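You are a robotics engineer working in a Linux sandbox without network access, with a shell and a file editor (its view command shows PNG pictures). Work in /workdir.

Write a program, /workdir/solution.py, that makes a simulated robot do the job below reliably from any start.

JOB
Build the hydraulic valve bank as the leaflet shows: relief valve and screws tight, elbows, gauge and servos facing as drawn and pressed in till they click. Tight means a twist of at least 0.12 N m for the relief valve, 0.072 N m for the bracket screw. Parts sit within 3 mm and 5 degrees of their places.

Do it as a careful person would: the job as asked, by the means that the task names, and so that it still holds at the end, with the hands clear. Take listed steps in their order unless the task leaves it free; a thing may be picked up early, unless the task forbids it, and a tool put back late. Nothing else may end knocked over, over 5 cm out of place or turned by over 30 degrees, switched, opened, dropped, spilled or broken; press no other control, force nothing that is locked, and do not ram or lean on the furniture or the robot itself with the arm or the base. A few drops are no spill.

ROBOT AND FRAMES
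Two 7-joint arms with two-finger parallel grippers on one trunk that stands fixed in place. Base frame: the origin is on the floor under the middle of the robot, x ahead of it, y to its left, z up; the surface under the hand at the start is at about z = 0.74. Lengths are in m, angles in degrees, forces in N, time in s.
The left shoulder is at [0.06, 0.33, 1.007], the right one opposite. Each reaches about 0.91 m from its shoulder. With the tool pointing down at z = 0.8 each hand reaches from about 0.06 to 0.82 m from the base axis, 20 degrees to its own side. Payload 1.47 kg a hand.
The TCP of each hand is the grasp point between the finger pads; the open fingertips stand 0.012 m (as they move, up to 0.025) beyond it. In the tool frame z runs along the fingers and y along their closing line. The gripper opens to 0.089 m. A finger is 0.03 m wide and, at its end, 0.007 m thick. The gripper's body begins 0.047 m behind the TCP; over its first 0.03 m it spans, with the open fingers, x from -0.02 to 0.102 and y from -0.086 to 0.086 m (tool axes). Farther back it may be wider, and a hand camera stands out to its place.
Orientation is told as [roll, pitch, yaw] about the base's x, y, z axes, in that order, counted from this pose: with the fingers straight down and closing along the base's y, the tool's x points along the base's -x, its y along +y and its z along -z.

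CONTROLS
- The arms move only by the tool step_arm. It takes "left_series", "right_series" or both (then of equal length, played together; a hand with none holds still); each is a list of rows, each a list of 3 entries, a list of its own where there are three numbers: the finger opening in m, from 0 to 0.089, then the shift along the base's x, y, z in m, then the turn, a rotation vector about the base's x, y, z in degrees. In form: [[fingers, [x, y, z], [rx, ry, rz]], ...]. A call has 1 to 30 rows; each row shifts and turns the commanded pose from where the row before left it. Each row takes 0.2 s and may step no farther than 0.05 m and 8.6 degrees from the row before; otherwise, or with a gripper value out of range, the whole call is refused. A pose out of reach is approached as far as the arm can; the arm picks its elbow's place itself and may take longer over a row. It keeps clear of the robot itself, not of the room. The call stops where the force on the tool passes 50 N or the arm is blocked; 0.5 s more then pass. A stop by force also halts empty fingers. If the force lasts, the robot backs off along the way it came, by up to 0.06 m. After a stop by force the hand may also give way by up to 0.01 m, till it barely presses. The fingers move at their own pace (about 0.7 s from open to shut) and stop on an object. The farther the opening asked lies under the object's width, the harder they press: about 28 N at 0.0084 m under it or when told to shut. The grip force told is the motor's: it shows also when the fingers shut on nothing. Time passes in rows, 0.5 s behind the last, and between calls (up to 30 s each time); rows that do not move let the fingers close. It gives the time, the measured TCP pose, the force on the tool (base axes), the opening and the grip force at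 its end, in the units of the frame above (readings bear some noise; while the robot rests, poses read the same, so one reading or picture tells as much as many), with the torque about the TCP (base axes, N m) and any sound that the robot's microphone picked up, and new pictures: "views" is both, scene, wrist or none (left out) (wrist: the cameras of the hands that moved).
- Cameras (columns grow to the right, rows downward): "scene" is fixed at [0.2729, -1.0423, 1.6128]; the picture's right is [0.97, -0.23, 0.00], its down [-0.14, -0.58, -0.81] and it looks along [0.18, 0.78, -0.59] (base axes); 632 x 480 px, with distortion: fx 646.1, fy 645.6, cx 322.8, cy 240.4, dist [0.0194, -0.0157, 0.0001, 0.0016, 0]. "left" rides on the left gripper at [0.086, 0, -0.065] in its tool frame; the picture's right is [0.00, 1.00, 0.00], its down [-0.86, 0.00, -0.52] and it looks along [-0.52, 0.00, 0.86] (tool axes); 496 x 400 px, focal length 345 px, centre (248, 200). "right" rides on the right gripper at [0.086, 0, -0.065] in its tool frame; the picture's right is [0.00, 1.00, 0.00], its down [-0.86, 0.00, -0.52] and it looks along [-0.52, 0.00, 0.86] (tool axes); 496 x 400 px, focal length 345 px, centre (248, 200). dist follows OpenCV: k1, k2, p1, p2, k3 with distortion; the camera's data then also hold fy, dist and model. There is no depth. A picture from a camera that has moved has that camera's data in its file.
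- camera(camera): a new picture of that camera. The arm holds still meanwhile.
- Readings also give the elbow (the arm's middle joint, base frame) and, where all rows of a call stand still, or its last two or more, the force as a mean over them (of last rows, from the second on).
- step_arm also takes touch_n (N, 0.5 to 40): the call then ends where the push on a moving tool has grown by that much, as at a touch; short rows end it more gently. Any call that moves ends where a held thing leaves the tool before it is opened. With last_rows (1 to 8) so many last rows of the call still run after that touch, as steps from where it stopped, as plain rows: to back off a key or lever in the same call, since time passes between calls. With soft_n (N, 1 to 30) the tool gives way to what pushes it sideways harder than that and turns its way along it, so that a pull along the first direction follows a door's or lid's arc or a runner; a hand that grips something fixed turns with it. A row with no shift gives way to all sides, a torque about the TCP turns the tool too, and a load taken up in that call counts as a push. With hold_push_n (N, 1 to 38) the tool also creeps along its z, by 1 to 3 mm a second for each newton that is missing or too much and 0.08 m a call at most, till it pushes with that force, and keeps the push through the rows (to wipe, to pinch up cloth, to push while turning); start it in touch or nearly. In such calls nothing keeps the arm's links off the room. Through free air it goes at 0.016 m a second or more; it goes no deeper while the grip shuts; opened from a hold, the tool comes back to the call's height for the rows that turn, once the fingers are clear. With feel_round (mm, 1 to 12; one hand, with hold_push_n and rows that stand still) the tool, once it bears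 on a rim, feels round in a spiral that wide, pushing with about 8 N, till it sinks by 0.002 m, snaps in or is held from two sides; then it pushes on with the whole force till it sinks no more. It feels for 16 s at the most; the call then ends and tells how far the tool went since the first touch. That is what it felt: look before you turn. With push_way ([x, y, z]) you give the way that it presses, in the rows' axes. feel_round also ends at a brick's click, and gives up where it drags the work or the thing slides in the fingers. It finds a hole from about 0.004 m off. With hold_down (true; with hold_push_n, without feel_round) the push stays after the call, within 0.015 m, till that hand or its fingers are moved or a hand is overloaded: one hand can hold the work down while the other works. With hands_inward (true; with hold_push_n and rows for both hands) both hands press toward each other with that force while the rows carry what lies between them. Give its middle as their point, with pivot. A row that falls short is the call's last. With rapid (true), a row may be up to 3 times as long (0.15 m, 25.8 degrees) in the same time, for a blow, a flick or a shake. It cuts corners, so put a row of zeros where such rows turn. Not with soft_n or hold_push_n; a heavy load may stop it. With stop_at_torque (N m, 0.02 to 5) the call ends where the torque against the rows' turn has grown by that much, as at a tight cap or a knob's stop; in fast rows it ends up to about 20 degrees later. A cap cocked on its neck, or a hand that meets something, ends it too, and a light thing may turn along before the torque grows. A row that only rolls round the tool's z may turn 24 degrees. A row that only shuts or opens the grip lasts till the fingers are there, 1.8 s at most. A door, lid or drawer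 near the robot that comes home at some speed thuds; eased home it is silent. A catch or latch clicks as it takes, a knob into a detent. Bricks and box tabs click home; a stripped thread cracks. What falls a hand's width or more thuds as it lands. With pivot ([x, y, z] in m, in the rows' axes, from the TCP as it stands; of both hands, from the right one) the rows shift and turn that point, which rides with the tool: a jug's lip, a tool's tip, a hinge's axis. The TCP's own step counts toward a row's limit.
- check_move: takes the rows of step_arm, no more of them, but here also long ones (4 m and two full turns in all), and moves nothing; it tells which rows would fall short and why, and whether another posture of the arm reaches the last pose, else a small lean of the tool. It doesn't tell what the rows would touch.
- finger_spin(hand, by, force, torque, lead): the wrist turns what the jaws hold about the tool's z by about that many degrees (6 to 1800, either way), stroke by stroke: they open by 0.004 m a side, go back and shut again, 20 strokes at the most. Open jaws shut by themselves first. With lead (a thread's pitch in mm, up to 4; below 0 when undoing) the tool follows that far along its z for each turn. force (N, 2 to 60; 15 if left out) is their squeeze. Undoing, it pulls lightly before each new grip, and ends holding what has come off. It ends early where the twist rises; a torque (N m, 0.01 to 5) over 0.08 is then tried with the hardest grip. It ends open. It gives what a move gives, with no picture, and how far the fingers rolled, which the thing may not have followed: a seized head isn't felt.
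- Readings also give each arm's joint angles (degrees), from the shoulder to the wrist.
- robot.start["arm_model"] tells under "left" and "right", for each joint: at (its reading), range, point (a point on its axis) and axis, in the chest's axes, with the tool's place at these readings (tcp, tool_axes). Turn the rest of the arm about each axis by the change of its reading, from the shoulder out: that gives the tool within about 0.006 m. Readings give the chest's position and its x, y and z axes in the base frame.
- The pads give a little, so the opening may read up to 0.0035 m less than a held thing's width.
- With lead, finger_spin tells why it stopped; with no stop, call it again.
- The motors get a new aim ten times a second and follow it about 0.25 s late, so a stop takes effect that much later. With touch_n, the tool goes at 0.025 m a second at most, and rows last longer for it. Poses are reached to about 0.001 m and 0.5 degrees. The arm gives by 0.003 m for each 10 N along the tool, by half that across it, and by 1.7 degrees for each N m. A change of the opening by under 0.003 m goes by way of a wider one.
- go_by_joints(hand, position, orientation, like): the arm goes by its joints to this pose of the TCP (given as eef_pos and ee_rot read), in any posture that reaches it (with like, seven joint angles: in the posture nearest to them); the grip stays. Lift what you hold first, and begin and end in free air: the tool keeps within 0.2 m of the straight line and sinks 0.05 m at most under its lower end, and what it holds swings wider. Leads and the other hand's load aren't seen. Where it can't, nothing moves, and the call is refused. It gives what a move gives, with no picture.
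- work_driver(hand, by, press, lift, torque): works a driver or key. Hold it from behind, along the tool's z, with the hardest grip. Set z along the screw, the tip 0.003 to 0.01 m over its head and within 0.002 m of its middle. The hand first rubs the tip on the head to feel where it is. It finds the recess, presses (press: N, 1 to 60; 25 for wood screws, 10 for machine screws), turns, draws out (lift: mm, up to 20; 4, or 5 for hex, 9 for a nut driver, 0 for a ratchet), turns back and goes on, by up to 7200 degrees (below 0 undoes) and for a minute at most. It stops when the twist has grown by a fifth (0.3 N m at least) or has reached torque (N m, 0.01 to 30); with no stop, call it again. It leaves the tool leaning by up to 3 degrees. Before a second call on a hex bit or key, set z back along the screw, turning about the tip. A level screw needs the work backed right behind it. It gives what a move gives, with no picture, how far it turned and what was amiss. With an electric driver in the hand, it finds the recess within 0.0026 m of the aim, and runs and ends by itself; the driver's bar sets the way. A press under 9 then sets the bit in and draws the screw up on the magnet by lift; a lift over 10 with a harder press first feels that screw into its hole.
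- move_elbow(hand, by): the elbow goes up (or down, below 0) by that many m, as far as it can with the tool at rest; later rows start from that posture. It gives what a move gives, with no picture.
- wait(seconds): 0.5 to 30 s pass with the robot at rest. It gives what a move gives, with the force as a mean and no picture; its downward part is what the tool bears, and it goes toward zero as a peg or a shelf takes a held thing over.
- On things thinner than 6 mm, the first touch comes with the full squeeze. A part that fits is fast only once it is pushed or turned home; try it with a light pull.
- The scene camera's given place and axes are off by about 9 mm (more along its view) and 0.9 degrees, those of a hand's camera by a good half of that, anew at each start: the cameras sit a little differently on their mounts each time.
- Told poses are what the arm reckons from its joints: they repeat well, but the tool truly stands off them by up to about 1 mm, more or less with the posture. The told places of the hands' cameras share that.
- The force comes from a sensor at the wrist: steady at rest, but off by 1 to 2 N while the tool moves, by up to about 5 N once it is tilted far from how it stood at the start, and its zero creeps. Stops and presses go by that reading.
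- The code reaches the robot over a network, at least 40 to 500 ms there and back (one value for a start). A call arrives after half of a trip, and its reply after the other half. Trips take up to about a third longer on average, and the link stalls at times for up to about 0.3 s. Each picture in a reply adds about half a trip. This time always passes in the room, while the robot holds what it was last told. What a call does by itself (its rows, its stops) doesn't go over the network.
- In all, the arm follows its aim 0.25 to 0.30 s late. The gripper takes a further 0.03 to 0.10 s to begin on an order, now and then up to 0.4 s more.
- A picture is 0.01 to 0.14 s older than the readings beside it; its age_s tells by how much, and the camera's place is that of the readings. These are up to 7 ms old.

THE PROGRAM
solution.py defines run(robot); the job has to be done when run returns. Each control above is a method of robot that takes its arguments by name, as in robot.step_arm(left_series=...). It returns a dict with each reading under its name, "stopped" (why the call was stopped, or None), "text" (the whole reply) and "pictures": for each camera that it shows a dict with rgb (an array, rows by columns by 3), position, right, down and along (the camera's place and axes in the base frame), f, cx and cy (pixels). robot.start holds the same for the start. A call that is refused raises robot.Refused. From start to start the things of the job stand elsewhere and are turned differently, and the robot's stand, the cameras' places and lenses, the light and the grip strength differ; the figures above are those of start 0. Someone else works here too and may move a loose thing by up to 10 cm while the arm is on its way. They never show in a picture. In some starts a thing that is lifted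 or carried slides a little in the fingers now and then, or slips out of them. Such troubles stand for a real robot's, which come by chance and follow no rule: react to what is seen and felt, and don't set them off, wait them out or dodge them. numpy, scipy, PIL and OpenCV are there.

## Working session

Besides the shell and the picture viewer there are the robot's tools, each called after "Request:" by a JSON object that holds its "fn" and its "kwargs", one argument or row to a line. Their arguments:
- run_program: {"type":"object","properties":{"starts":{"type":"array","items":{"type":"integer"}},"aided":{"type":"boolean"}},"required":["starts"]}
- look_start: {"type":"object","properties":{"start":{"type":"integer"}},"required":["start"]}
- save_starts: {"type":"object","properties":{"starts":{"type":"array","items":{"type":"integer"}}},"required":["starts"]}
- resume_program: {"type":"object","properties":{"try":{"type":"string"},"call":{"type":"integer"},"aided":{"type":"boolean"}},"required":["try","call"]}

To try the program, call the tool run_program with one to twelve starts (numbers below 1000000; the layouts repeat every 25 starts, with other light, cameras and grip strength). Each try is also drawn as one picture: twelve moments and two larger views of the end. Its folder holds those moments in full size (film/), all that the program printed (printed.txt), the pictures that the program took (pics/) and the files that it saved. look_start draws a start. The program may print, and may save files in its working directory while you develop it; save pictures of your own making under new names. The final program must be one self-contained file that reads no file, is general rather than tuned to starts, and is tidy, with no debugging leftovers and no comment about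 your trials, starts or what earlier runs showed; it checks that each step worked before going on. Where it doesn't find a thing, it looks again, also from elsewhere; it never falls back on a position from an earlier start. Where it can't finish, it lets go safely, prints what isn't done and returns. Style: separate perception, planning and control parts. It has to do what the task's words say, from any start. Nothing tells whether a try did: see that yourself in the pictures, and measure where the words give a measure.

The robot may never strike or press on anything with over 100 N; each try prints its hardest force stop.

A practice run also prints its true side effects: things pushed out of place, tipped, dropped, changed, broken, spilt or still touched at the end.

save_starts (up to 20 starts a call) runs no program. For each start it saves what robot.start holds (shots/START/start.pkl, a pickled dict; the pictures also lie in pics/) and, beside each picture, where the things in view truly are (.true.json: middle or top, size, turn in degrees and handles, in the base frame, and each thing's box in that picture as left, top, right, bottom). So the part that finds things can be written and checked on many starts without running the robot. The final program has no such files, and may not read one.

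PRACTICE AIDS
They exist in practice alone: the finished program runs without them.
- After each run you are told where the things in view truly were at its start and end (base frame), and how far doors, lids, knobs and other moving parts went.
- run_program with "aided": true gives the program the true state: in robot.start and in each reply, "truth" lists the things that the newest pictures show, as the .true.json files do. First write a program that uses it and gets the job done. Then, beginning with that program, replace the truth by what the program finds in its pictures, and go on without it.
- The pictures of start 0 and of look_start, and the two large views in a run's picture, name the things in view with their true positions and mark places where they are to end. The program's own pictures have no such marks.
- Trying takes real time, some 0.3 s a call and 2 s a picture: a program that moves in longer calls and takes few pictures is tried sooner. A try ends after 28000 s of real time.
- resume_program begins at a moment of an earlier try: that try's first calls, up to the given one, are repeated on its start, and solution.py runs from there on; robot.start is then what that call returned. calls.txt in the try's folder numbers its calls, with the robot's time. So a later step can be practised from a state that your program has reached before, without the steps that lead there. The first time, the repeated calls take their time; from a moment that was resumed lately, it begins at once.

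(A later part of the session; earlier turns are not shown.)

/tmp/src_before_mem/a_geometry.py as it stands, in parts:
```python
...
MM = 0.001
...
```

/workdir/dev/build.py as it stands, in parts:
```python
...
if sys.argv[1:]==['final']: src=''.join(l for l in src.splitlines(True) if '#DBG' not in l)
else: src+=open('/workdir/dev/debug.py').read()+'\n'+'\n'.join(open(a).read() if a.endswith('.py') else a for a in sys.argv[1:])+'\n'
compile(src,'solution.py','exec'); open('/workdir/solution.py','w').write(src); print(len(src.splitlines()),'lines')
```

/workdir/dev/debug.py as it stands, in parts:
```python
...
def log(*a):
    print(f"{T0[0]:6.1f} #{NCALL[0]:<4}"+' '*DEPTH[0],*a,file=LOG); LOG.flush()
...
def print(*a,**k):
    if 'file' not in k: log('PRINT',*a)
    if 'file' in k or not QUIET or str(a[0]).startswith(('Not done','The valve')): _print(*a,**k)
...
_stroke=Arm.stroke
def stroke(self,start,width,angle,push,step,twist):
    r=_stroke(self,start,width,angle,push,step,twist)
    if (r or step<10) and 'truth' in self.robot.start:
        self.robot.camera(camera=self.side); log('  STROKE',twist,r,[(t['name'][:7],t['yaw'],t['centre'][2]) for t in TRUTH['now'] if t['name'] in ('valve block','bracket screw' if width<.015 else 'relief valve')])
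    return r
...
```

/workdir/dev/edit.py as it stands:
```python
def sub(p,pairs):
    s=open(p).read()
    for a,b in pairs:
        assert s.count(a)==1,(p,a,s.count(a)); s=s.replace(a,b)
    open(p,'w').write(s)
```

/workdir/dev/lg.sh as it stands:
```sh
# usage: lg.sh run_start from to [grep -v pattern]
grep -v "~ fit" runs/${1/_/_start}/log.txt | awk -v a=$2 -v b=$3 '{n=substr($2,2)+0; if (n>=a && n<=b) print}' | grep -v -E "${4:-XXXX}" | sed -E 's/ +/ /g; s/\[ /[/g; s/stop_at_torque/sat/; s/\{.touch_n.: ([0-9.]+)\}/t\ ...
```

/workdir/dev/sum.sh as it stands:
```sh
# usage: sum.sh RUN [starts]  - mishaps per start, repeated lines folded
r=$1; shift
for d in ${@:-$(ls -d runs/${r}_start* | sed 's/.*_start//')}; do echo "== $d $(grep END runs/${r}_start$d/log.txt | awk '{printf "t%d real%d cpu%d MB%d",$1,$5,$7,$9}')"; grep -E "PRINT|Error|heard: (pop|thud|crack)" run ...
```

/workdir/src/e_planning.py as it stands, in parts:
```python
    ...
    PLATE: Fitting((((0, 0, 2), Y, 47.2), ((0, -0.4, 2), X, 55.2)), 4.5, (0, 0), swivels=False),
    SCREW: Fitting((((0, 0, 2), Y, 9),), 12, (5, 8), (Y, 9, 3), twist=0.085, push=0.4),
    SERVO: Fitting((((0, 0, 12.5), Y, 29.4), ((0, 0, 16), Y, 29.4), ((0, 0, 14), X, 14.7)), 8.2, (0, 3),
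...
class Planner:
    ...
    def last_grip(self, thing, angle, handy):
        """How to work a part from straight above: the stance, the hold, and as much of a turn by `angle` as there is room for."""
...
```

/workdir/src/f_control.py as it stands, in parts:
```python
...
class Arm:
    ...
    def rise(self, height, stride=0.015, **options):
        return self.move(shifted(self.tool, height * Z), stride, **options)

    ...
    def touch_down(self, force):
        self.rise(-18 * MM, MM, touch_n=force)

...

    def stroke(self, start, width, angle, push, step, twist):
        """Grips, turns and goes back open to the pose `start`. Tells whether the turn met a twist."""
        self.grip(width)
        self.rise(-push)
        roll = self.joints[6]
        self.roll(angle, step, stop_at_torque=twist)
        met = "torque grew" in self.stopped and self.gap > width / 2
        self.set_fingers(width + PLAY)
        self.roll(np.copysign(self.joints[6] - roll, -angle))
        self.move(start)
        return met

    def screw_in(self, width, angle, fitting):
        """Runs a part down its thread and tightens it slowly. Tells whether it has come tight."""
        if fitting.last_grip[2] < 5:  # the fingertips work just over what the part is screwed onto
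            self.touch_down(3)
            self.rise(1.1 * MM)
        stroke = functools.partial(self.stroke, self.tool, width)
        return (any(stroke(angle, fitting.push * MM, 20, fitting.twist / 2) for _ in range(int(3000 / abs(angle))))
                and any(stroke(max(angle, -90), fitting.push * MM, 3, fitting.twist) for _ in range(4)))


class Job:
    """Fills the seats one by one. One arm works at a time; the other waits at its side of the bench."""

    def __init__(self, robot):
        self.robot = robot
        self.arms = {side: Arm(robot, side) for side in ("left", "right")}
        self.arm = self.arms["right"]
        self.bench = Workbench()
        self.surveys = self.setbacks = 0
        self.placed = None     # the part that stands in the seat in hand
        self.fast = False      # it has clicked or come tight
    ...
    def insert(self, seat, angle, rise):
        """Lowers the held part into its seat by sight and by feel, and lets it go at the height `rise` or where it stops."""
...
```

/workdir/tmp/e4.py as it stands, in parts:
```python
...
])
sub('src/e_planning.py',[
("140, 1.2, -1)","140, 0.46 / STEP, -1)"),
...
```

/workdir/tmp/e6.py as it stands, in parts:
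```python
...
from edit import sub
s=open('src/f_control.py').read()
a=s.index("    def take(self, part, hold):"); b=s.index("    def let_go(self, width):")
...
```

```bash
cd /workdir && for s in 0 1 2 7 8 13 17 19 23; do echo -n "$s: "; cat runs/0[23]*_start$s/log.txt 2>/dev/null | grep -o -E "gap(1[0-9]|2[0-9])\.[0-9] g[12][0-9]\.[0-9]" | awk '{print substr($2,2)}' | sort -n | awk '{a[NR]=$1} END{print a[int(NR*.1)+1],a[int(NR/2)+1],a[int(NR*.9)],NR}'; done; grep -h -o -E "stop_at_torque': 0.085.*" runs/035_start7/log.txt | cut -c1-120;  grep -E "STROKE|fill (brack|servo 3)" runs/035_start7/log.txt | cut -c1-140
```

```text
0: 27.5 27.9 28.3 348
1: 27.6 27.9 28.2 50
2: 27.5 27.9 28.2 118
7: 27.5 27.9 28.3 400
8: 24.4 24.9 25.3 304
13: 26.5 26.9 27.3 50
17: 19.5 20.0 20.4 35
19: 20.5 21.0 21.4 51
23: 20.6 21.0 21.3 182
stop_at_torque': 0.085} [590.7  98.7 825.7] f [2.  0.4 0.4] tz-0.02 gap8.4 g27.9 j7 127.7 stopped in row 5 (left hand): 
stop_at_torque': 0.085} [576.2 -31.8 825.1] f [ 1.5  0.8 -0.1] tz-0.01 gap8.8 g27.8 j7 -19.2 stopped in row 8 (right han
 321.0 #127       STROKE 0.08 True [('valve b', -96.0, 0.767), ('relief ', -161.0, 0.767)]
 330.0 #134       STROKE 0.16 True [('valve b', -96.0, 0.767), ('relief ', -161.0, 0.767)]
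1082.3 #488  fill bracket screw 1
1201.1 #548       STROKE 0.0425 True [('valve b', -96.0, 0.767), ('bracket', 119.0, 0.798)]
1217.9 #556       STROKE 0.085 False [('valve b', -95.0, 0.767), ('bracket', 24.0, 0.798)]
1235.3 #564       STROKE 0.085 False [('valve b', -96.0, 0.767), ('bracket', -63.0, 0.797)]
1252.1 #572       STROKE 0.085 False [('valve b', -96.0, 0.767), ('bracket', -152.0, 0.797)]
1269.1 #580       STROKE 0.085 False [('valve b', -96.0, 0.767), ('bracket', 120.0, 0.797)]
1324.5 #610       STROKE 0.0425 True [('valve b', -96.0, 0.767), ('bracket', -33.0, 0.796)]
1341.2 #618       STROKE 0.085 False [('valve b', -96.0, 0.767), ('bracket', -124.0, 0.796)]
1358.2 #626       STROKE 0.085 False [('valve b', -96.0, 0.767), ('bracket', 145.0, 0.796)]
1375.2 #634       STROKE 0.085 False [('valve b', -96.0, 0.767), ('bracket', 54.0, 0.795)]
1391.8 #642       STROKE 0.085 False [('valve b', -96.0, 0.767), ('bracket', -36.0, 0.795)]
1434.3 #665       STROKE 0.0425 True [('valve b', -96.0, 0.767), ('bracket', 27.0, 0.794)]
1445.2 #672       STROKE 0.085 True [('valve b', -96.0, 0.767), ('bracket', 17.0, 0.794)]
1447.8 #674  fill bracket screw 2
1668.5 #779       STROKE 0.0425 True [('valve b', -96.0, 0.767), ('bracket', 17.0, 0.794)]
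1680.3 #786       STROKE 0.085 True [('valve b', -96.0, 0.767), ('bracket', 17.0, 0.794)]
1683.1 #788  fill servo 3
```

```bash
cd /workdir && grep -E "STROKE|fill brack" runs/035_start23/log.txt | python -c "
import sys,re
out=[]
for l in sys.stdin:
    if 'fill' in l: out.append('\nFILL'); continue
    m=re.findall(r\"\('(\w+)[^']*', (-?[\d.]+), ([\d.]+)\)\",l); b=[float(y) for n,y,z in m if n=='valve']; s=[(float(y),z) for n,y,z in m if n=='bracket' and float(z)>.78]
    t=l.split('STROKE')[1].split()
    if b and s: out.append(l.split()[0].split('.')[0]+('h' if t[0]=='0.0425' else 'T' if t[1]=='True' else ':')+'/'.join(str(int((y-b[0]+180)%360-180)) for y,z in s))
print(' '.join(out))
"
```

```text
FILL 
FILL 2118h32 2137:25 2152:25 2168:25 2187:22 2211h24 2229:21 2248:19 2266:18 2285:16 2308h16 2326:15 2345:14 2364:13 2382:12 2408h12 2426:12 2444:10 2461:10 2477:11 2516h11 2533:10 2552:10 2570:9 2585:9 2610h9 2626:9 2642:9 2660:8 2678:7 2710h8 2729:8 2747:7 2764:7 2783:7 2808h6 2823:6 2839:6 2857:6 2872:6 2896h6 2915:6 2932:5 2949:5 2969:5 2993h5 3010:4 3026:4 3035:5 3053:5 3077h4 3091:4 3107:4 3126:5 3142:4 3175h4 3183:4 3203:4 3220:4 3236:4 3276h4 3291:4 3310:3 3328:3 3337:3 3374h4 3386:4 3395:3 3410:3 3420:4 3452h3 3463:3 3482:4 3497:3 3510:3 3556h4 3569:3 3588:4 3604:3 3620:3 3653h3 3664:3 3684:3 3699:3 3719:3 3760h2 3772:3 3780:3 3789:2 3808:3 3849h3 3859:2 3878:2 3894:3 3913:2 3968h2 3979:2 3989:3 4008:2 4021:2 4061h2 4080:2 4096:2 4114:2 4130:2 4184h2 4192:2 4202:2 4222:2 4236:2 4306h2 4321:2 4330:2 4339:2 4348:2 4380h2 4399:2 4411:2 4427:2 4444:2 4477h2 4489:2 4498:2 4517:2 4531:1 4555h2 4564:1 4573:2 4593:2 4608:2 4642h2 4651:2 4669:1 4685:1 4704:1 4745h2 4761:2 4770:1 4788:2 4806:1 4855h1 4865:1 4884:1 4895:1 4906:1 4949h1 4967:1 4977:2 4994:1 5010:1 5042h1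 5061:1 5077:1 5094:1 5109:1 5143h1 5162:1 5179:1 5195:1 5208:1 5244h1 5264:1 5278:1 5297:1 5313:1 5339h1 5358:1 5378:1 5398:1 5417:0 5450h0 5458:0 5469:0 5489:1 5507:0 5542h1 5556:0 5575:0 5594:0 5610:0
```

```bash
cd /workdir && cat > tmp/e7.py <<'EOF'
import sys; sys.path.insert(0,'dev')
from edit import sub
s=open('src/f_control.py').read()
a=s.index("    def screw_in("); b=s.index("class Job:")
s=s[:a]+'''    def screw_in(self, width, angle, fitting):
        """Runs a part down its thread and tightens it slowly. Tells whether it has come tight.

        Weak fingers slip before the full twist is met. It still draws tighter each time, so less is asked after some such strokes.
        """
        if fitting.last_grip[2] < 5:  # the fingertips work just over what the part is screwed onto
            self.touch_down(3)
            self.rise(0.9 * MM)
        stroke, slips = functools.partial(self.stroke, self.tool, width, fitting.push * MM), 0
        for _ in range(10 + int(2600 / abs(angle))):
            if not stroke(angle, 20, fitting.twist / 2):
                slips = 0
            elif stroke(max(angle, -90), 3, fitting.twist * np.clip(1.1 - 0.05 * slips, 0.8, 1)):
                return True
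            else:
                slips += 1
        return False


'''+s[b:]
open('src/f_control.py','w').write(s)
sub('src/f_control.py',[("def stroke(self, start, width, angle, push, step, twist):","def stroke(self, start, width, push, angle, step, twist):")])
sub('src/e_planning.py',[("twist=0.085, push=0.4","twist=0.085, push=0.3")])
sub('dev/debug.py',[("def stroke(self,start,width,angle,push,step,twist):\n    r=_stroke(self,start,width,angle,push,step,twist)","def stroke(self,start,width,push,angle,step,twist):\n    r=_stroke(self,start,width,push,angle,step,twist)"),("log('  STROKE',twist,r","log('  STROKE',round(twist,3),r")])
EOF
python tmp/e7.py; python dev/build.py "MOST_STEPS=20"
```

```text
2172 lines
```

Request:
{"fn": "run_program", "kwargs": {
  "starts": [0,1,4,8,11,15,17,19,23,24],
  "aided": true
}}

```text
start 0: the program ran to its end; ended at 841 s after 398 calls; force stops 0; side effects: none; picture: runs/041_start0/film.png
truly, at the start (base frame, m): valve block middle [0.564, -0.005, 0.767], turned -96.0 degrees; valve spool middle [0.537, 0.166, 0.756], turned 146.0 degrees; shaft coupling middle [0.725, 0.225, 0.748], turned -162.0 degrees; valve spool middle [0.475, 0.078, 0.756], turned 41.0 degrees; shaft coupling middle [0.476, 0.313, 0.748], turned 82.0 degrees; valve spool middle [0.441, -0.011, 0.756], turned -161.0 degrees; shaft coupling middle [0.729, 0.261, 0.748], turned -128.0 degrees; servo plate middle [0.67, -0.013, 0.754], turned -88.0 degrees; valve servo middle [0.538, 0.255, 0.747], turned 45.0 degrees; valve servo middle [0.608, 0.338, 0.747], turned -63.0 degrees; valve servo middle [0.651, 0.248, 0.758], turned -14.0 degrees; red elbow middle [0.409, -0.084, 0.746], turned 10.0 degrees; blue elbow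 middle [0.404, -0.342, 0.746], turned -90.0 degrees; pressure gauge middle [0.517, -0.307, 0.754], turned 82.0 degrees; relief valve middle [0.413, -0.196, 0.754], turned -171.0 degrees; bracket screw middle [0.559, -0.317, 0.748], turned -111.0 degrees
truly, at the end (base frame, m): valve block middle [0.564, -0.006, 0.767], turned -96.0 degrees; valve spool middle [0.57, -0.043, 0.761], turned -158.0 degrees; shaft coupling middle [0.576, 0.028, 0.78], turned -146.0 degrees; shaft coupling middle [0.57, -0.043, 0.78], turned -104.0 degrees; shaft coupling middle [0.573, -0.008, 0.78], turned 88.0 degrees; servo plate middle [0.67, -0.013, 0.754], turned -88.0 degrees; valve servo middle [0.538, 0.255, 0.747], turned 45.0 degrees; valve servo middle [0.608, 0.338, 0.747], turned -63.0 degrees; valve servo middle [0.651, 0.248, 0.758], turned -14.0 degrees; blue elbow middle [0.469, -0.01, 0.746], turned -157.0 degrees; pressure gauge middle [0.517, -0.307, 0.754], turned 82.0 degrees; relief valve middle [0.534, -0.025, 0.767], turned 108.0 degrees; bracket screw middle [0.559, -0.317, 0.748], turned -111.0 degrees; quick coupler middle [0.471, -0.574, 0.756], turned -100.0 degrees; lifting magnet middle [0.47, -0.675, 0.762], turned -90.0 degrees; breaker attachment middle [0.597, -0.646, 0.756], turned -35.0 degrees
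Not done: blue elbow, red elbow, gauge, servo plate, bracket screw 1, bracket screw 2, servo 1, servo 2, servo 3

start 1: the program ran to its end; ended at 545 s after 368 calls; force stops 0; side effects: none; picture: runs/041_start1/film.png
truly, at the start (base frame, m): valve block middle [0.601, -0.065, 0.767], turned -89.0 degrees; valve spool middle [0.613, 0.074, 0.756], turned -48.0 degrees; shaft coupling middle [0.737, 0.139, 0.748], turned -124.0 degrees; valve spool middle [0.588, 0.269, 0.756], turned 43.0 degrees; shaft coupling middle [0.718, 0.098, 0.748], turned -119.0 degrees; valve spool middle [0.654, 0.289, 0.756], turned 118.0 degrees; shaft coupling middle [0.799, 0.044, 0.748], turned 81.0 degrees; servo plate middle [0.715, -0.041, 0.754], turned -66.0 degrees; valve servo middle [0.501, -0.063, 0.747], turned -166.0 degrees; valve servo middle [0.492, 0.04, 0.747], turned -50.0 degrees; valve servo middle [0.625, 0.322, 0.747], turned -86.0 degrees; red elbow middle [0.623, -0.395, 0.746], turned 10.0 degrees; blue elbow middle [0.471, -0.15, 0.746], turned 80.0 degrees; pressure gauge middle [0.509, -0.334, 0.754], turned 115.0 degrees; relief valve middle [0.649, -0.28, 0.754], turned -83.0 degrees; bracket screw middle [0.513, -0.433, 0.748], turned -116.0 degrees
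truly, at the end (base frame, m): valve block middle [0.6, -0.066, 0.767], turned -89.0 degrees; shaft coupling middle [0.61, -0.101, 0.78], turned -128.0 degrees; shaft coupling middle [0.608, -0.029, 0.78], turned -27.0 degrees; shaft coupling middle [0.609, -0.067, 0.78], turned 36.0 degrees; servo plate middle [0.715, -0.041, 0.754], turned -66.0 degrees; valve servo middle [0.501, -0.063, 0.747], turned -166.0 degrees; valve servo middle [0.492, 0.04, 0.747], turned -50.0 degrees; valve servo middle [0.625, 0.322, 0.747], turned -86.0 degrees; red elbow middle [0.623, -0.395, 0.746], turned 10.0 degrees; blue elbow middle [0.569, -0.131, 0.767], turned -50.0 degrees; pressure gauge middle [0.509, -0.334, 0.754], turned 115.0 degrees; relief valve middle [0.572, -0.088, 0.767], turned -114.0 degrees; bracket screw middle [0.513, -0.433, 0.748], turned -116.0 degrees; quick coupler middle [0.521, -0.624, 0.756], turned -100.0 degrees; lifting magnet middle [0.52, -0.725, 0.762], turned -90.0 degrees; breaker attachment middle [0.647, -0.696, 0.756], turned -35.0 degrees
truly, parts that move: way bar (green end pushed in: it drives in; red: o slides from -5 (shut) to 5 (open) mm: 5 at the start, 5 to 5 on the way, 5 at the end
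Not done: blue elbow, red elbow, gauge, servo plate, bracket screw 1, bracket screw 2, servo 1, servo 2, servo 3

start 4: the program ran to its end; ended at 1833 s after 1051 calls; force stops 0; side effects: none; picture: runs/041_start4/film.png
truly, at the start (base frame, m): valve block middle [0.666, -0.036, 0.767], turned -91.0 degrees; valve spool middle [0.778, 0.231, 0.756], turned 156.0 degrees; shaft coupling middle [0.58, 0.395, 0.748], turned -47.0 degrees; valve spool middle [0.667, 0.112, 0.756], turned 162.0 degrees; shaft coupling middle [0.832, 0.14, 0.748], turned -171.0 degrees; valve spool middle [0.51, 0.28, 0.756], turned 0.0 degrees; shaft coupling middle [0.714, 0.077, 0.748], turned -100.0 degrees; servo plate middle [0.797, 0.032, 0.754], turned -92.0 degrees; valve servo middle [0.647, 0.351, 0.747], turned -65.0 degrees; valve servo middle [0.512, 0.179, 0.747], turned -172.0 degrees; valve servo middle [0.574, 0.026, 0.747], turned -39.0 degrees; red elbow middle [0.538, -0.074, 0.746], turned -124.0 degrees; blue elbow middle [0.676, -0.274, 0.746], turned -134.0 degrees; pressure gauge middle [0.552, -0.041, 0.754], turned -1.0 degrees; relief valve middle [0.576, -0.34, 0.754], turned -59.0 degrees; bracket screw middle [0.516, 0.094, 0.748], turned 37.0 degrees
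truly, at the end (base frame, m): valve block middle [0.663, -0.039, 0.767], turned -91.0 degrees; servo plate middle [0.681, -0.04, 0.794], turned -91.0 degrees; valve servo middle [0.681, -0.004, 0.802], turned -91.0 degrees; valve servo middle [0.68, -0.04, 0.802], turned -91.0 degrees; valve servo middle [0.679, -0.076, 0.802], turned -91.0 degrees; red elbow middle [0.631, 0.022, 0.766], turned -91.0 degrees; blue elbow middle [0.629, -0.1, 0.766], turned -91.0 degrees; pressure gauge middle [0.635, -0.018, 0.766], turned -92.0 degrees; relief valve middle [0.634, -0.06, 0.767], turned -71.0 degrees; bracket screw middle [0.686, 0.027, 0.794], turned 136.0 degrees; quick coupler middle [0.571, -0.574, 0.756], turned -100.0 degrees; lifting magnet middle [0.57, -0.675, 0.762], turned -90.0 degrees; breaker attachment middle [0.697, -0.646, 0.756], turned -35.0 degrees
The valve bank is built.

start 8: the program ran to its end; ended at 806 s after 420 calls; force stops 0; side effects: none; picture: runs/041_start8/film.png
truly, at the start (base frame, m): valve block middle [0.542, -0.022, 0.767], turned 79.0 degrees; valve spool middle [0.425, 0.173, 0.756], turned -62.0 degrees; shaft coupling middle [0.64, 0.064, 0.748], turned 59.0 degrees; valve spool middle [0.438, 0.302, 0.756], turned 144.0 degrees; shaft coupling middle [0.7, 0.199, 0.748], turned 38.0 degrees; valve spool middle [0.5, 0.308, 0.756], turned -103.0 degrees; shaft coupling middle [0.513, -0.147, 0.748], turned -100.0 degrees; servo plate middle [0.672, -0.044, 0.754], turned -92.0 degrees; valve servo middle [0.594, 0.336, 0.747], turned -113.0 degrees; valve servo middle [0.55, 0.179, 0.747], turned -46.0 degrees; valve servo middle [0.675, 0.278, 0.747], turned 107.0 degrees; red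 elbow middle [0.53, -0.294, 0.746], turned 170.0 degrees; blue elbow middle [0.694, -0.168, 0.746], turned 52.0 degrees; pressure gauge middle [0.41, -0.043, 0.754], turned 67.0 degrees; relief valve middle [0.436, -0.405, 0.754], turned 143.0 degrees; bracket screw middle [0.487, -0.38, 0.748], turned 177.0 degrees
truly, at the end (base frame, m): servo plate middle [0.672, -0.044, 0.754], turned -92.0 degrees; valve servo middle [0.594, 0.336, 0.747], turned -113.0 degrees; valve servo middle [0.675, 0.278, 0.747], turned 107.0 degrees; blue elbow middle [0.454, -0.131, 0.746], turned -156.0 degrees; bracket screw middle [0.487, -0.38, 0.748], turned 177.0 degrees; quick coupler middle [0.471, -0.624, 0.756], turned -100.0 degrees; lifting magnet middle [0.47, -0.725, 0.762], turned -90.0 degrees; breaker attachment middle [0.597, -0.696, 0.756], turned -35.0 degrees; cross screwdriver middle [0.631, -0.341, 0.841], turned -92.0 degrees
Not done: blue elbow, red elbow, gauge, servo plate, bracket screw 1, bracket screw 2, servo 1, servo 2, servo 3

start 11: the program ran to its end; ended at 1724 s after 1039 calls; force stops 0; side effects: none; picture: runs/041_start11/film.png
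truly, at the start (base frame, m): valve block middle [0.602, -0.071, 0.767], turned -113.0 degrees; valve spool middle [0.449, 0.17, 0.756], turned 170.0 degrees; shaft coupling middle [0.645, 0.306, 0.748], turned -75.0 degrees; valve spool middle [0.599, 0.121, 0.756], turned -6.0 degrees; shaft coupling middle [0.481, -0.038, 0.748], turned -172.0 degrees; valve spool middle [0.542, 0.144, 0.756], turned -31.0 degrees; shaft coupling middle [0.607, 0.241, 0.748], turned 43.0 degrees; servo plate middle [0.736, -0.065, 0.754], turned -94.0 degrees; valve servo middle [0.782, 0.074, 0.747], turned 42.0 degrees; valve servo middle [0.559, 0.065, 0.747], turned 58.0 degrees; valve servo middle [0.466, -0.109, 0.747], turned 166.0 degrees; red elbow middle [0.483, -0.189, 0.747], turned 37.0 degrees; blue elbow middle [0.515, -0.409, 0.746], turned -33.0 degrees; pressure gauge middle [0.607, -0.308, 0.754], turned 91.0 degrees; relief valve middle [0.561, -0.414, 0.754], turned 34.0 degrees; bracket screw middle [0.502, 0.052, 0.748], turned 140.0 degrees
truly, at the end (base frame, m): valve block middle [0.604, -0.076, 0.767], turned -114.0 degrees; servo plate middle [0.621, -0.084, 0.794], turned -114.0 degrees; valve servo middle [0.634, -0.05, 0.802], turned -114.0 degrees; valve servo middle [0.62, -0.083, 0.802], turned -114.0 degrees; valve servo middle [0.605, -0.116, 0.802], turned -114.0 degrees; red elbow middle [0.599, -0.007, 0.766], turned -115.0 degrees; pressure gauge middle [0.587, -0.046, 0.766], turned -116.0 degrees; relief valve middle [0.57, -0.084, 0.767], turned 157.0 degrees; bracket screw middle [0.651, -0.024, 0.794], turned -175.0 degrees; bracket screw middle [0.597, -0.146, 0.794], turned -131.0 degrees; quick coupler middle [0.521, -0.624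, 0.756], turned -100.0 degrees; lifting magnet middle [0.52, -0.725, 0.762], turned -90.0 degrees; breaker attachment middle [0.647, -0.696, 0.756], turned -35.0 degrees
The valve bank is built.

start 15: the program ran to its end; ended at 2027 s after 1121 calls; force stops 0; side effects: none; picture: runs/041_start15/film.png
truly, at the start (base frame, m): valve block middle [0.554, 0.0, 0.767], turned -90.0 degrees; valve spool middle [0.399, -0.012, 0.756], turned -32.0 degrees; shaft coupling middle [0.542, 0.323, 0.748], turned -156.0 degrees; valve spool middle [0.412, 0.332, 0.756], turned -84.0 degrees; shaft coupling middle [0.594, -0.119, 0.748], turned -18.0 degrees; valve spool middle [0.475, 0.022, 0.756], turned -144.0 degrees; shaft coupling middle [0.65, 0.101, 0.748], turned -121.0 degrees; servo plate middle [0.677, -0.011, 0.754], turned -82.0 degrees; valve servo middle [0.421, 0.083, 0.747], turned 25.0 degrees; valve servo middle [0.574, 0.113, 0.747], turned -69.0 degrees; valve servo middle [0.551, 0.221, 0.747], turned -49.0 degrees; red elbow middle [0.599, -0.189, 0.746], turned -14.0 degrees; blue elbow middle [0.471, -0.324, 0.746], turned 85.0 degrees; pressure gauge middle [0.398, -0.218, 0.754], turned -154.0 degrees; relief valve middle [0.486, -0.064, 0.754], turned -177.0 degrees; bracket screw middle [0.67, 0.149, 0.748], turned -46.0 degrees
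truly, at the end (base frame, m): valve block middle [0.547, -0.001, 0.767], turned -91.0 degrees; valve spool middle [0.557, 0.035, 0.761], turned 123.0 degrees; servo plate middle [0.565, -0.001, 0.794], turned -91.0 degrees; valve servo middle [0.563, -0.037, 0.802], turned -91.0 degrees; valve servo middle [0.564, 0.035, 0.802], turned -91.0 degrees; valve servo middle [0.564, -0.001, 0.802], turned -91.0 degrees; red elbow middle [0.515, 0.061, 0.766], turned -89.0 degrees; blue elbow middle [0.513, -0.061, 0.766], turned -92.0 degrees; pressure gauge middle [0.519, 0.021, 0.766], turned -91.0 degrees; relief valve middle [0.518, -0.021, 0.767], turned -168.0 degrees; bracket screw middle [0.569, 0.066, 0.794], turned -142.0 degrees; quick coupler middle [0.471, -0.574, 0.756], turned -100.0 degrees; lifting magnet middle [0.47, -0.675, 0.762], turned -90.0 degrees; breaker attachment middle [0.597, -0.646, 0.756], turned -35.0 degrees
truly, parts that move: way bar (green end pushed in: it drives in; red: o slides from -5 (shut) to 5 (open) mm: 5 at the start, 5 to 5 on the way, 5 at the end
The valve bank is built.

start 17: the program ran to its end; ended at 912 s after 413 calls; force stops 0; side effects: none; picture: runs/041_start17/film.png
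truly, at the start (base frame, m): valve block middle [0.558, 0.068, 0.767], turned -102.0 degrees; valve spool middle [0.663, 0.327, 0.756], turned -85.0 degrees; shaft coupling middle [0.672, 0.189, 0.748], turned 89.0 degrees; valve spool middle [0.714, 0.157, 0.756], turned -170.0 degrees; shaft coupling middle [0.717, 0.398, 0.748], turned -17.0 degrees; valve spool middle [0.433, 0.105, 0.756], turned -56.0 degrees; shaft coupling middle [0.417, 0.258, 0.748], turned -58.0 degrees; servo plate middle [0.694, 0.052, 0.754], turned -89.0 degrees; valve servo middle [0.595, 0.232, 0.767], turned 71.0 degrees; valve servo middle [0.502, 0.426, 0.747], turned -13.0 degrees; valve servo middle [0.71, 0.265, 0.747], turned -77.0 degrees; red elbow middle [0.469, -0.009, 0.746], turned 47.0 degrees; blue elbow middle [0.592, -0.184, 0.746], turned -128.0 degrees; pressure gauge middle [0.714, -0.066, 0.754], turned 83.0 degrees; relief valve middle [0.492, -0.31, 0.754], turned -40.0 degrees; bracket screw middle [0.454, -0.06, 0.748], turned -111.0 degrees
truly, at the end (base frame, m): valve block middle [0.557, 0.068, 0.767], turned -101.0 degrees; shaft coupling middle [0.573, 0.101, 0.78], turned -54.0 degrees; valve spool middle [0.566, 0.066, 0.761], turned -123.0 degrees; valve spool middle [0.573, 0.101, 0.761], turned 112.0 degrees; shaft coupling middle [0.565, 0.066, 0.78], turned 37.0 degrees; servo plate middle [0.694, 0.052, 0.754], turned -89.0 degrees; valve servo middle [0.502, 0.426, 0.747], turned -13.0 degrees; valve servo middle [0.71, 0.265, 0.747], turned -77.0 degrees; red elbow middle [0.469, -0.009, 0.746], turned 47.0 degrees; blue elbow middle [0.459, 0.097, 0.746], turned -36.0 degrees; pressure gauge middle [0.714, -0.066, 0.754], turned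 83.0 degrees; relief valve middle [0.524, 0.053, 0.767], turned -10.0 degrees; bracket screw middle [0.412, 0.158, 0.748], turned -75.0 degrees; lifting magnet middle [0.47, -0.625, 0.762], turned -90.0 degrees; quick coupler middle [0.471, -0.524, 0.756], turned -100.0 degrees; breaker attachment middle [0.597, -0.596, 0.756], turned -35.0 degrees
Not done: blue elbow, red elbow, gauge, servo plate, bracket screw 1, bracket screw 2, servo 1, servo 2, servo 3

start 19: the program ran to its end; ended at 1371 s after 648 calls; force stops 0; side effects: none; picture: runs/041_start19/film.png
truly, at the start (base frame, m): valve block middle [0.658, 0.013, 0.767], turned 87.0 degrees; valve spool middle [0.783, 0.256, 0.756], turned -22.0 degrees; shaft coupling middle [0.794, 0.158, 0.748], turned -85.0 degrees; valve spool middle [0.505, -0.004, 0.756], turned 109.0 degrees; shaft coupling middle [0.63, 0.153, 0.748], turned 71.0 degrees; valve spool middle [0.526, 0.337, 0.756], turned -5.0 degrees; shaft coupling middle [0.589, -0.056, 0.748], turned 8.0 degrees; servo plate middle [0.806, -0.032, 0.754], turned -99.0 degrees; valve servo middle [0.797, 0.096, 0.747], turned -42.0 degrees; valve servo middle [0.543, 0.057, 0.747], turned 52.0 degrees; valve servo middle [0.568, -0.004, 0.747], turned -168.0 degrees; red elbow middle [0.525, -0.15, 0.746], turned 86.0 degrees; blue elbow middle [0.626, -0.305, 0.746], turned -44.0 degrees; pressure gauge middle [0.511, -0.319, 0.754], turned -135.0 degrees; relief valve middle [0.598, -0.369, 0.754], turned -158.0 degrees; bracket screw middle [0.499, 0.129, 0.748], turned -152.0 degrees
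truly, at the end (base frame, m): valve block middle [0.658, 0.008, 0.767], turned 89.0 degrees; valve spool middle [0.648, -0.028, 0.761], turned -79.0 degrees; shaft coupling middle [0.648, 0.044, 0.78], turned 29.0 degrees; valve spool middle [0.649, 0.044, 0.761], turned 25.0 degrees; shaft coupling middle [0.648, 0.008, 0.78], turned 97.0 degrees; valve spool middle [0.648, 0.008, 0.761], turned -42.0 degrees; shaft coupling middle [0.647, -0.028, 0.78], turned -105.0 degrees; servo plate middle [0.806, -0.032, 0.754], turned -99.0 degrees; valve servo middle [0.797, 0.096, 0.747], turned -42.0 degrees; valve servo middle [0.543, 0.057, 0.747], turned 52.0 degrees; valve servo middle [0.567, -0.005, 0.747], turned -175.0 degrees; red elbow middle [0.525, -0.15, 0.746], turned 86.0 degrees; blue elbow middle [0.548, -0.071, 0.746], turned -127.0 degrees; pressure gauge middle [0.511, -0.319, 0.754], turned -135.0 degrees; relief valve middle [0.687, 0.028, 0.767], turned -114.0 degrees; bracket screw middle [0.499, 0.129, 0.748], turned -152.0 degrees
Not done: blue elbow, red elbow, gauge, servo plate, bracket screw 1, bracket screw 2, servo 1, servo 2, servo 3

start 23: the program ran to its end; ended at 1751 s after 1083 calls; force stops 0; side effects: none; picture: runs/041_start23/film.png
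truly, at the start (base frame, m): valve block middle [0.604, 0.042, 0.767], turned 8.0 degrees; valve spool middle [0.523, 0.12, 0.756], turned -17.0 degrees; shaft coupling middle [0.783, 0.383, 0.748], turned -128.0 degrees; valve spool middle [0.764, 0.267, 0.756], turned 46.0 degrees; shaft coupling middle [0.612, 0.157, 0.748], turned -97.0 degrees; valve spool middle [0.531, 0.173, 0.756], turned -119.0 degrees; shaft coupling middle [0.572, 0.403, 0.748], turned 5.0 degrees; servo plate middle [0.79, 0.045, 0.754], turned -79.0 degrees; valve servo middle [0.639, 0.407, 0.747], turned 150.0 degrees; valve servo middle [0.812, 0.207, 0.747], turned -138.0 degrees; valve servo middle [0.752, 0.331, 0.757], turned -87.0 degrees; red elbow middle [0.622, -0.073, 0.746], turned -4.0 degrees; blue elbow middle [0.515, -0.062, 0.746], turned -120.0 degrees; pressure gauge middle [0.827, -0.073, 0.754], turned -39.0 degrees; relief valve middle [0.591, -0.288, 0.754], turned 46.0 degrees; bracket screw middle [0.521, -0.163, 0.748], turned 120.0 degrees
truly, at the end (base frame, m): valve block middle [0.608, 0.038, 0.767], turned 6.0 degrees; servo plate middle [0.606, 0.055, 0.794], turned 6.0 degrees; valve servo middle [0.571, 0.051, 0.802], turned 7.0 degrees; valve servo middle [0.606, 0.054, 0.802], turned 6.0 degrees; valve servo middle [0.642, 0.058, 0.802], turned 7.0 degrees; red elbow middle [0.551, -0.001, 0.766], turned 6.0 degrees; blue elbow middle [0.672, 0.012, 0.766], turned 7.0 degrees; pressure gauge middle [0.59, 0.008, 0.766], turned 6.0 degrees; relief valve middle [0.632, 0.012, 0.767], turned -58.0 degrees; bracket screw middle [0.672, 0.067, 0.798], turned 80.0 degrees; bracket screw middle [0.539, 0.053, 0.794], turned -13.0 degrees; lifting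 magnet middle [0.57, -0.625, 0.762], turned -90.0 degrees; quick coupler middle [0.571, -0.524, 0.756], turned -100.0 degrees; breaker attachment middle [0.697, -0.596, 0.756], turned -35.0 degrees
The valve bank is built.

start 24: the program ran to its end; ended at 1919 s after 1251 calls; force stops 0; side effects: none; picture: runs/041_start24/film.png
truly, at the start (base frame, m): valve block middle [0.649, -0.039, 0.767], turned -99.0 degrees; valve spool middle [0.529, 0.181, 0.756], turned -179.0 degrees; shaft coupling middle [0.81, 0.121, 0.748], turned 47.0 degrees; valve spool middle [0.515, 0.232, 0.756], turned -159.0 degrees; shaft coupling middle [0.555, 0.033, 0.748], turned 106.0 degrees; valve spool middle [0.524, -0.036, 0.756], turned -92.0 degrees; shaft coupling middle [0.641, 0.086, 0.748], turned 151.0 degrees; servo plate middle [0.781, 0.014, 0.754], turned -90.0 degrees; valve servo middle [0.58, 0.316, 0.747], turned -72.0 degrees; valve servo middle [0.808, 0.209, 0.747], turned -177.0 degrees; valve servo middle [0.707, 0.315, 0.747], turned 144.0 degrees; red elbow middle [0.521, -0.217, 0.746], turned 154.0 degrees; blue elbow middle [0.547, -0.13, 0.746], turned -34.0 degrees; pressure gauge middle [0.522, -0.341, 0.754], turned -108.0 degrees; relief valve middle [0.609, -0.407, 0.754], turned -59.0 degrees; bracket screw middle [0.522, -0.085, 0.748], turned -34.0 degrees
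truly, at the end (base frame, m): valve block middle [0.647, -0.043, 0.767], turned -100.0 degrees; servo plate middle [0.664, -0.046, 0.794], turned -100.0 degrees; valve servo middle [0.67, -0.01, 0.802], turned -100.0 degrees; valve servo middle [0.657, -0.081, 0.802], turned -100.0 degrees; valve servo middle [0.663, -0.045, 0.802], turned -100.0 degrees; red elbow middle [0.625, 0.023, 0.766], turned -101.0 degrees; blue elbow middle [0.604, -0.097, 0.766], turned -99.0 degrees; pressure gauge middle [0.622, -0.017, 0.766], turned -100.0 degrees; relief valve middle [0.615, -0.058, 0.767], turned 46.0 degrees; bracket screw middle [0.679, 0.02, 0.794], turned 81.0 degrees; quick coupler middle [0.571, -0.624, 0.756], turned -100.0 degrees; lifting magnet middle [0.57, -0.725, 0.762], turned -90.0 degrees; breaker attachment middle [0.697, -0.696, 0.756], turned -35.0 degrees
The valve bank is built.
```

```bash
cd /workdir; bash dev/sum.sh 041
```

```text
== 0 t841 real1041 cpu208 MB381
  #352 blue elbow: the part has slipped out of the fingers
  #398 Not done: blue elbow, red elbow, gauge, servo plate, bracket screw 1, bracket screw 2, ser
== 1 t544 real561 cpu103 MB380
  #354#355#356#357 x12 blue elbow: the blue elbow can't be reached from above
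  #368 Not done: blue elbow, red elbow, gauge, servo plate, bracket screw 1, bracket screw 2, ser
== 11 t1723 real1882 cpu239 MB363
  #518 gauge: the fingers met something on their way down
  #862#884 servo 3: the servo 3 sits askew
  #892 heard: pop
  #1039 The valve bank is built.
== 15 t2027 real2066 cpu249 MB363
  #172#180 spool 2: the spool 2 did not go in
  #694 bracket screw 1: the fingers did not shut squarely on the part
  #934#997#1017 heard: pop
  #992#1011 servo 2: the servo 2 sits askew
  #1120 The valve bank is built.
== 17 t911 real1066 cpu207 MB363
  #413 Not done: blue elbow, red elbow, gauge, servo plate, bracket screw 1, bracket screw 2, ser
== 19 t1370 real1337 cpu287 MB385
  #147 spool 1: the part has slipped out of the fingers
  #164#172 spool 1: the spool 1 did not go in
  #299#317 spool 3: the fingers did not shut squarely on the part
  #324 spool 3: there is no way to take hold of the spool
  #646 Not done: blue elbow, red elbow, gauge, servo plate, bracket screw 1, bracket screw 2, ser
== 23 t1750 real1844 cpu204 MB384
  #499 gauge: the fingers met something on their way down
  #704#775 bracket screw 1: the fingers did not shut squarely on the part
  #910 heard: pop|stopped in row 11 (left hand): TOUCH; the commanded pose now l
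  #1071 heard: pop|stopped in row 10 (left hand): TOUCH; the commanded pose now l
  #1079 The valve bank is built.
== 24 t1918 real2138 cpu240 MB363
  #272 blue elbow: the blue elbow is not where it was
  #552 servo plate: the fingers did not shut squarely on the part
  #708#731#764#812 bracket screw 1: the fingers did not shut squarely on the part
  #1125 heard: pop|stopped in row 10 (right hand): TOUCH; the commanded pose now 
  #1250 The valve bank is built.
== 4 t1832 real1944 cpu196 MB381
  #265 coupling 3: the fingers did not shut squarely on the part
  #605#629#660#686 bracket screw 1: the fingers did not shut squarely on the part
  #1002 heard: pop|stopped in row 12 (right hand): TOUCH; the commanded pose now 
  #1049 The valve bank is built.
== 8 t805 real980 cpu206 MB363
  #420 Not done: blue elbow, red elbow, gauge, servo plate, bracket screw 1, bracket screw 2, ser
```

```bash
cd /workdir && for s in 8 17; do grep -A400 "fill blue" runs/041_start$s/log.txt | grep -E "= (grasp|seating|laying|dragg)|drag |PRINT" | sed -E 's/ +/ /g; s/\[ /[/g' | cut -c1-150 | head -12; done;  W=170 bash dev/lg.sh 041_1 335 355 "moved|travel|HELD|follow"
```

```text
 452.1 #290 = grasp None 
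 452.1 #290 = dragging (right [700.8 -167. 775.5] tilt0 q[14 50 0 74 0 55 104], [0. -0. 0.]) 
 452.1 #290 drag blue elbow m0.75 [692.4 -162.5 745.9] yaw-48.3 up[-100 0 0] e[0.7 -0. -0.1] tyaw52.0 tilt90 right [700.8 -167. 775.5] tilt0 q[14 50 0
 486.4 #307 = grasp (right [714.4 -174. 767.4] tilt0 q[10 54 6 69 -6 57 -145], hold w21 slant90 [1. 4.5 21.5]) [22s]
 520.5 #317 = seating None 
 520.5 #317 = laying [451.9 -136.8 745.9] up[-100 0 0] [15s]
 548.2 #329 = grasp (right [450.4 -124.3 766.5] tilt0 q[28 16 0 135 0 29 -94], hold w21 slant90 [-11.7 -4.6 21. ]) [64s]
 581.3 #338 = seating None 
 581.3 #338 = laying [451.9 -136.8 745.9] up[-100 0 0] [14s]
 603.9 #348 = grasp (right [451.1 -125.1 766.7] tilt0 q[28 16 0 135 1 29 -94], hold w21 slant90 [-11.7 -4.6 21. ]) [44s]
 634.7 #357 = seating None 
 634.7 #357 = laying [451.9 -136.8 745.9] up[-100 0 0] [14s]
 520.5 #275 = grasp None 
 520.5 #275 = dragging (left [593.9 -184.1 779.6] tilt20 q[43 56 5 69 -22 40 -135], [-0. -0. 0.]) 
 520.5 #275 drag blue elbow m0.62 [593.6 -189.8 746.1] yaw152.5 up[-100 0 0] e[1.5 0.3 0.1] tyaw-128.0 tilt90 left [593.9 -184.1 779.6] tilt20 q[43 56
 557.5 #293 = grasp (left [583.5 -200.2 770.6] tilt25 q[43 54 4 78 -9 23 10], hold w21 slant65 [-0.3 4.5 27.4]) [57s]
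 588.4 #302 = seating None 
 588.4 #302 = laying [608.9 -67.8 745.9] up[-100 0 0] [9s]
 619.9 #316 = grasp (left [617.5 -61. 765.5] tilt0 q[33 56 3 65 -4 58 98], hold w21 slant90 [-11.7 -4.6 19.5]) [50s]
 658.4 #327 = seating None 
 658.4 #327 = laying [461.1 75.8 745.9] up[-100 0 0] [10s]
 689.7 #339 = grasp (left [452.1 69.5 766.3] tilt0 q[28 20 6 129 -3 31 -84], hold w21 slant90 [-11.7 -4.6 21. ]) [38s]
 722.1 #348 = seating None 
 722.1 #348 = laying [463.1 85.8 745.9] up[-100 0 0] [18s]
 510.5 #335 ~ seated 109 (v335) blue elbow m0.78 [572.5 -128.2 761.2] yaw1.0 up[0 0 100] e[0.6 -0.8 -1.8] tyaw2.0 tilt0
 510.5 #335 off [0.5 0.3 0.7]
 510.5 #335 = find_placed -90.13 
 512.8 #336 . step t6 [572.8 -129. 809.8] f [0.5 -0.1 0. ] tz0.01 gap18.9 g0.1 j7 -69.1 
 515.0 #337 . step t4 [572.8 -128.5 794.2] f [0.5 -0.4 -0.4] tz0.01 gap18.9 g0.0 j7 -69.0 
 521.5 #342 check blue elbow
 521.5 #343 ~ seated 111 (v343) blue elbow m0.77 [572.2 -127.6 762.7] yaw-41.6 up[0 0 100] e[0.2 -0. -0.3] tyaw-42.0 tilt0
 521.5 #343 off [-0.2 0.2 2. ]
 521.5 #343 = find_placed -47.76 
 521.5 #343 fasten blue elbow -47.76
 521.5 #343 = last_grip (right [572.2 -127.6 794.2] tilt0 q[22 28 0 109 0 43 -27], hold w12 slant0 [0. -0. 33.4], -7.96) 
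 523.0 #345 ~ seated 113 (v345) blue elbow m0.81 [572.7 -127.6 762.8] yaw-42.0 up[0 0 100] e[0.7 0. -0.2] tyaw-42.0 tilt0
 523.0 #345 off [-0.2 0.2 1.9]
 523.0 #345 = find_placed -47.34 
 525.3 #346 . step t6 [572.6 -127.4 809.7] f [0.4 -0.4 -0.4] tz0.01 gap18.9 g0.1 j7 -26.9 
 527.5 #347 . step t4 [572. -127.6 794.6] f [0.2 -0.1 -0.3] tz0.01 gap18.9 g0.0 j7 -26.4 
 528.4 #348 . step t4 [573.2 -127.4 794.7] f [0.3 -0.1 -0.3] tz0.01 gap18.9 g0.0 j7 -26.9 
 533.6 #353 check blue elbow
 533.6 #354 ~ seated 115 (v354) blue elbow m0.77 [572.6 -127.7 762.8] yaw-49.6 up[0 0 100] e[0.2 0.3 -0.2] tyaw-50.0 tilt0
 533.6 #354 off [-0.2 0.4 2.1]
 533.6 #354 = find_placed -39.84 
 533.6 #354 fasten blue elbow -39.84
 533.6 #354 PRINT blue elbow: the blue elbow can't be reached from above
 533.6 #354 check blue elbow
 533.6 #355 ~ seated 117 (v355) blue elbow m0.77 [572.9 -127.8 763. ] yaw-49.7 up[0 0 100] e[0.4 0.2 0. ] tyaw-50.0 tilt0
 533.6 #355 off [-0.1 0.3 1.9]
 533.6 #355 = find_placed -39.68 
 533.6 #355 fasten blue elbow -39.68
 533.6 #355 PRINT blue elbow: the blue elbow can't be reached from above
 533.6 #355 check blue elbow
```

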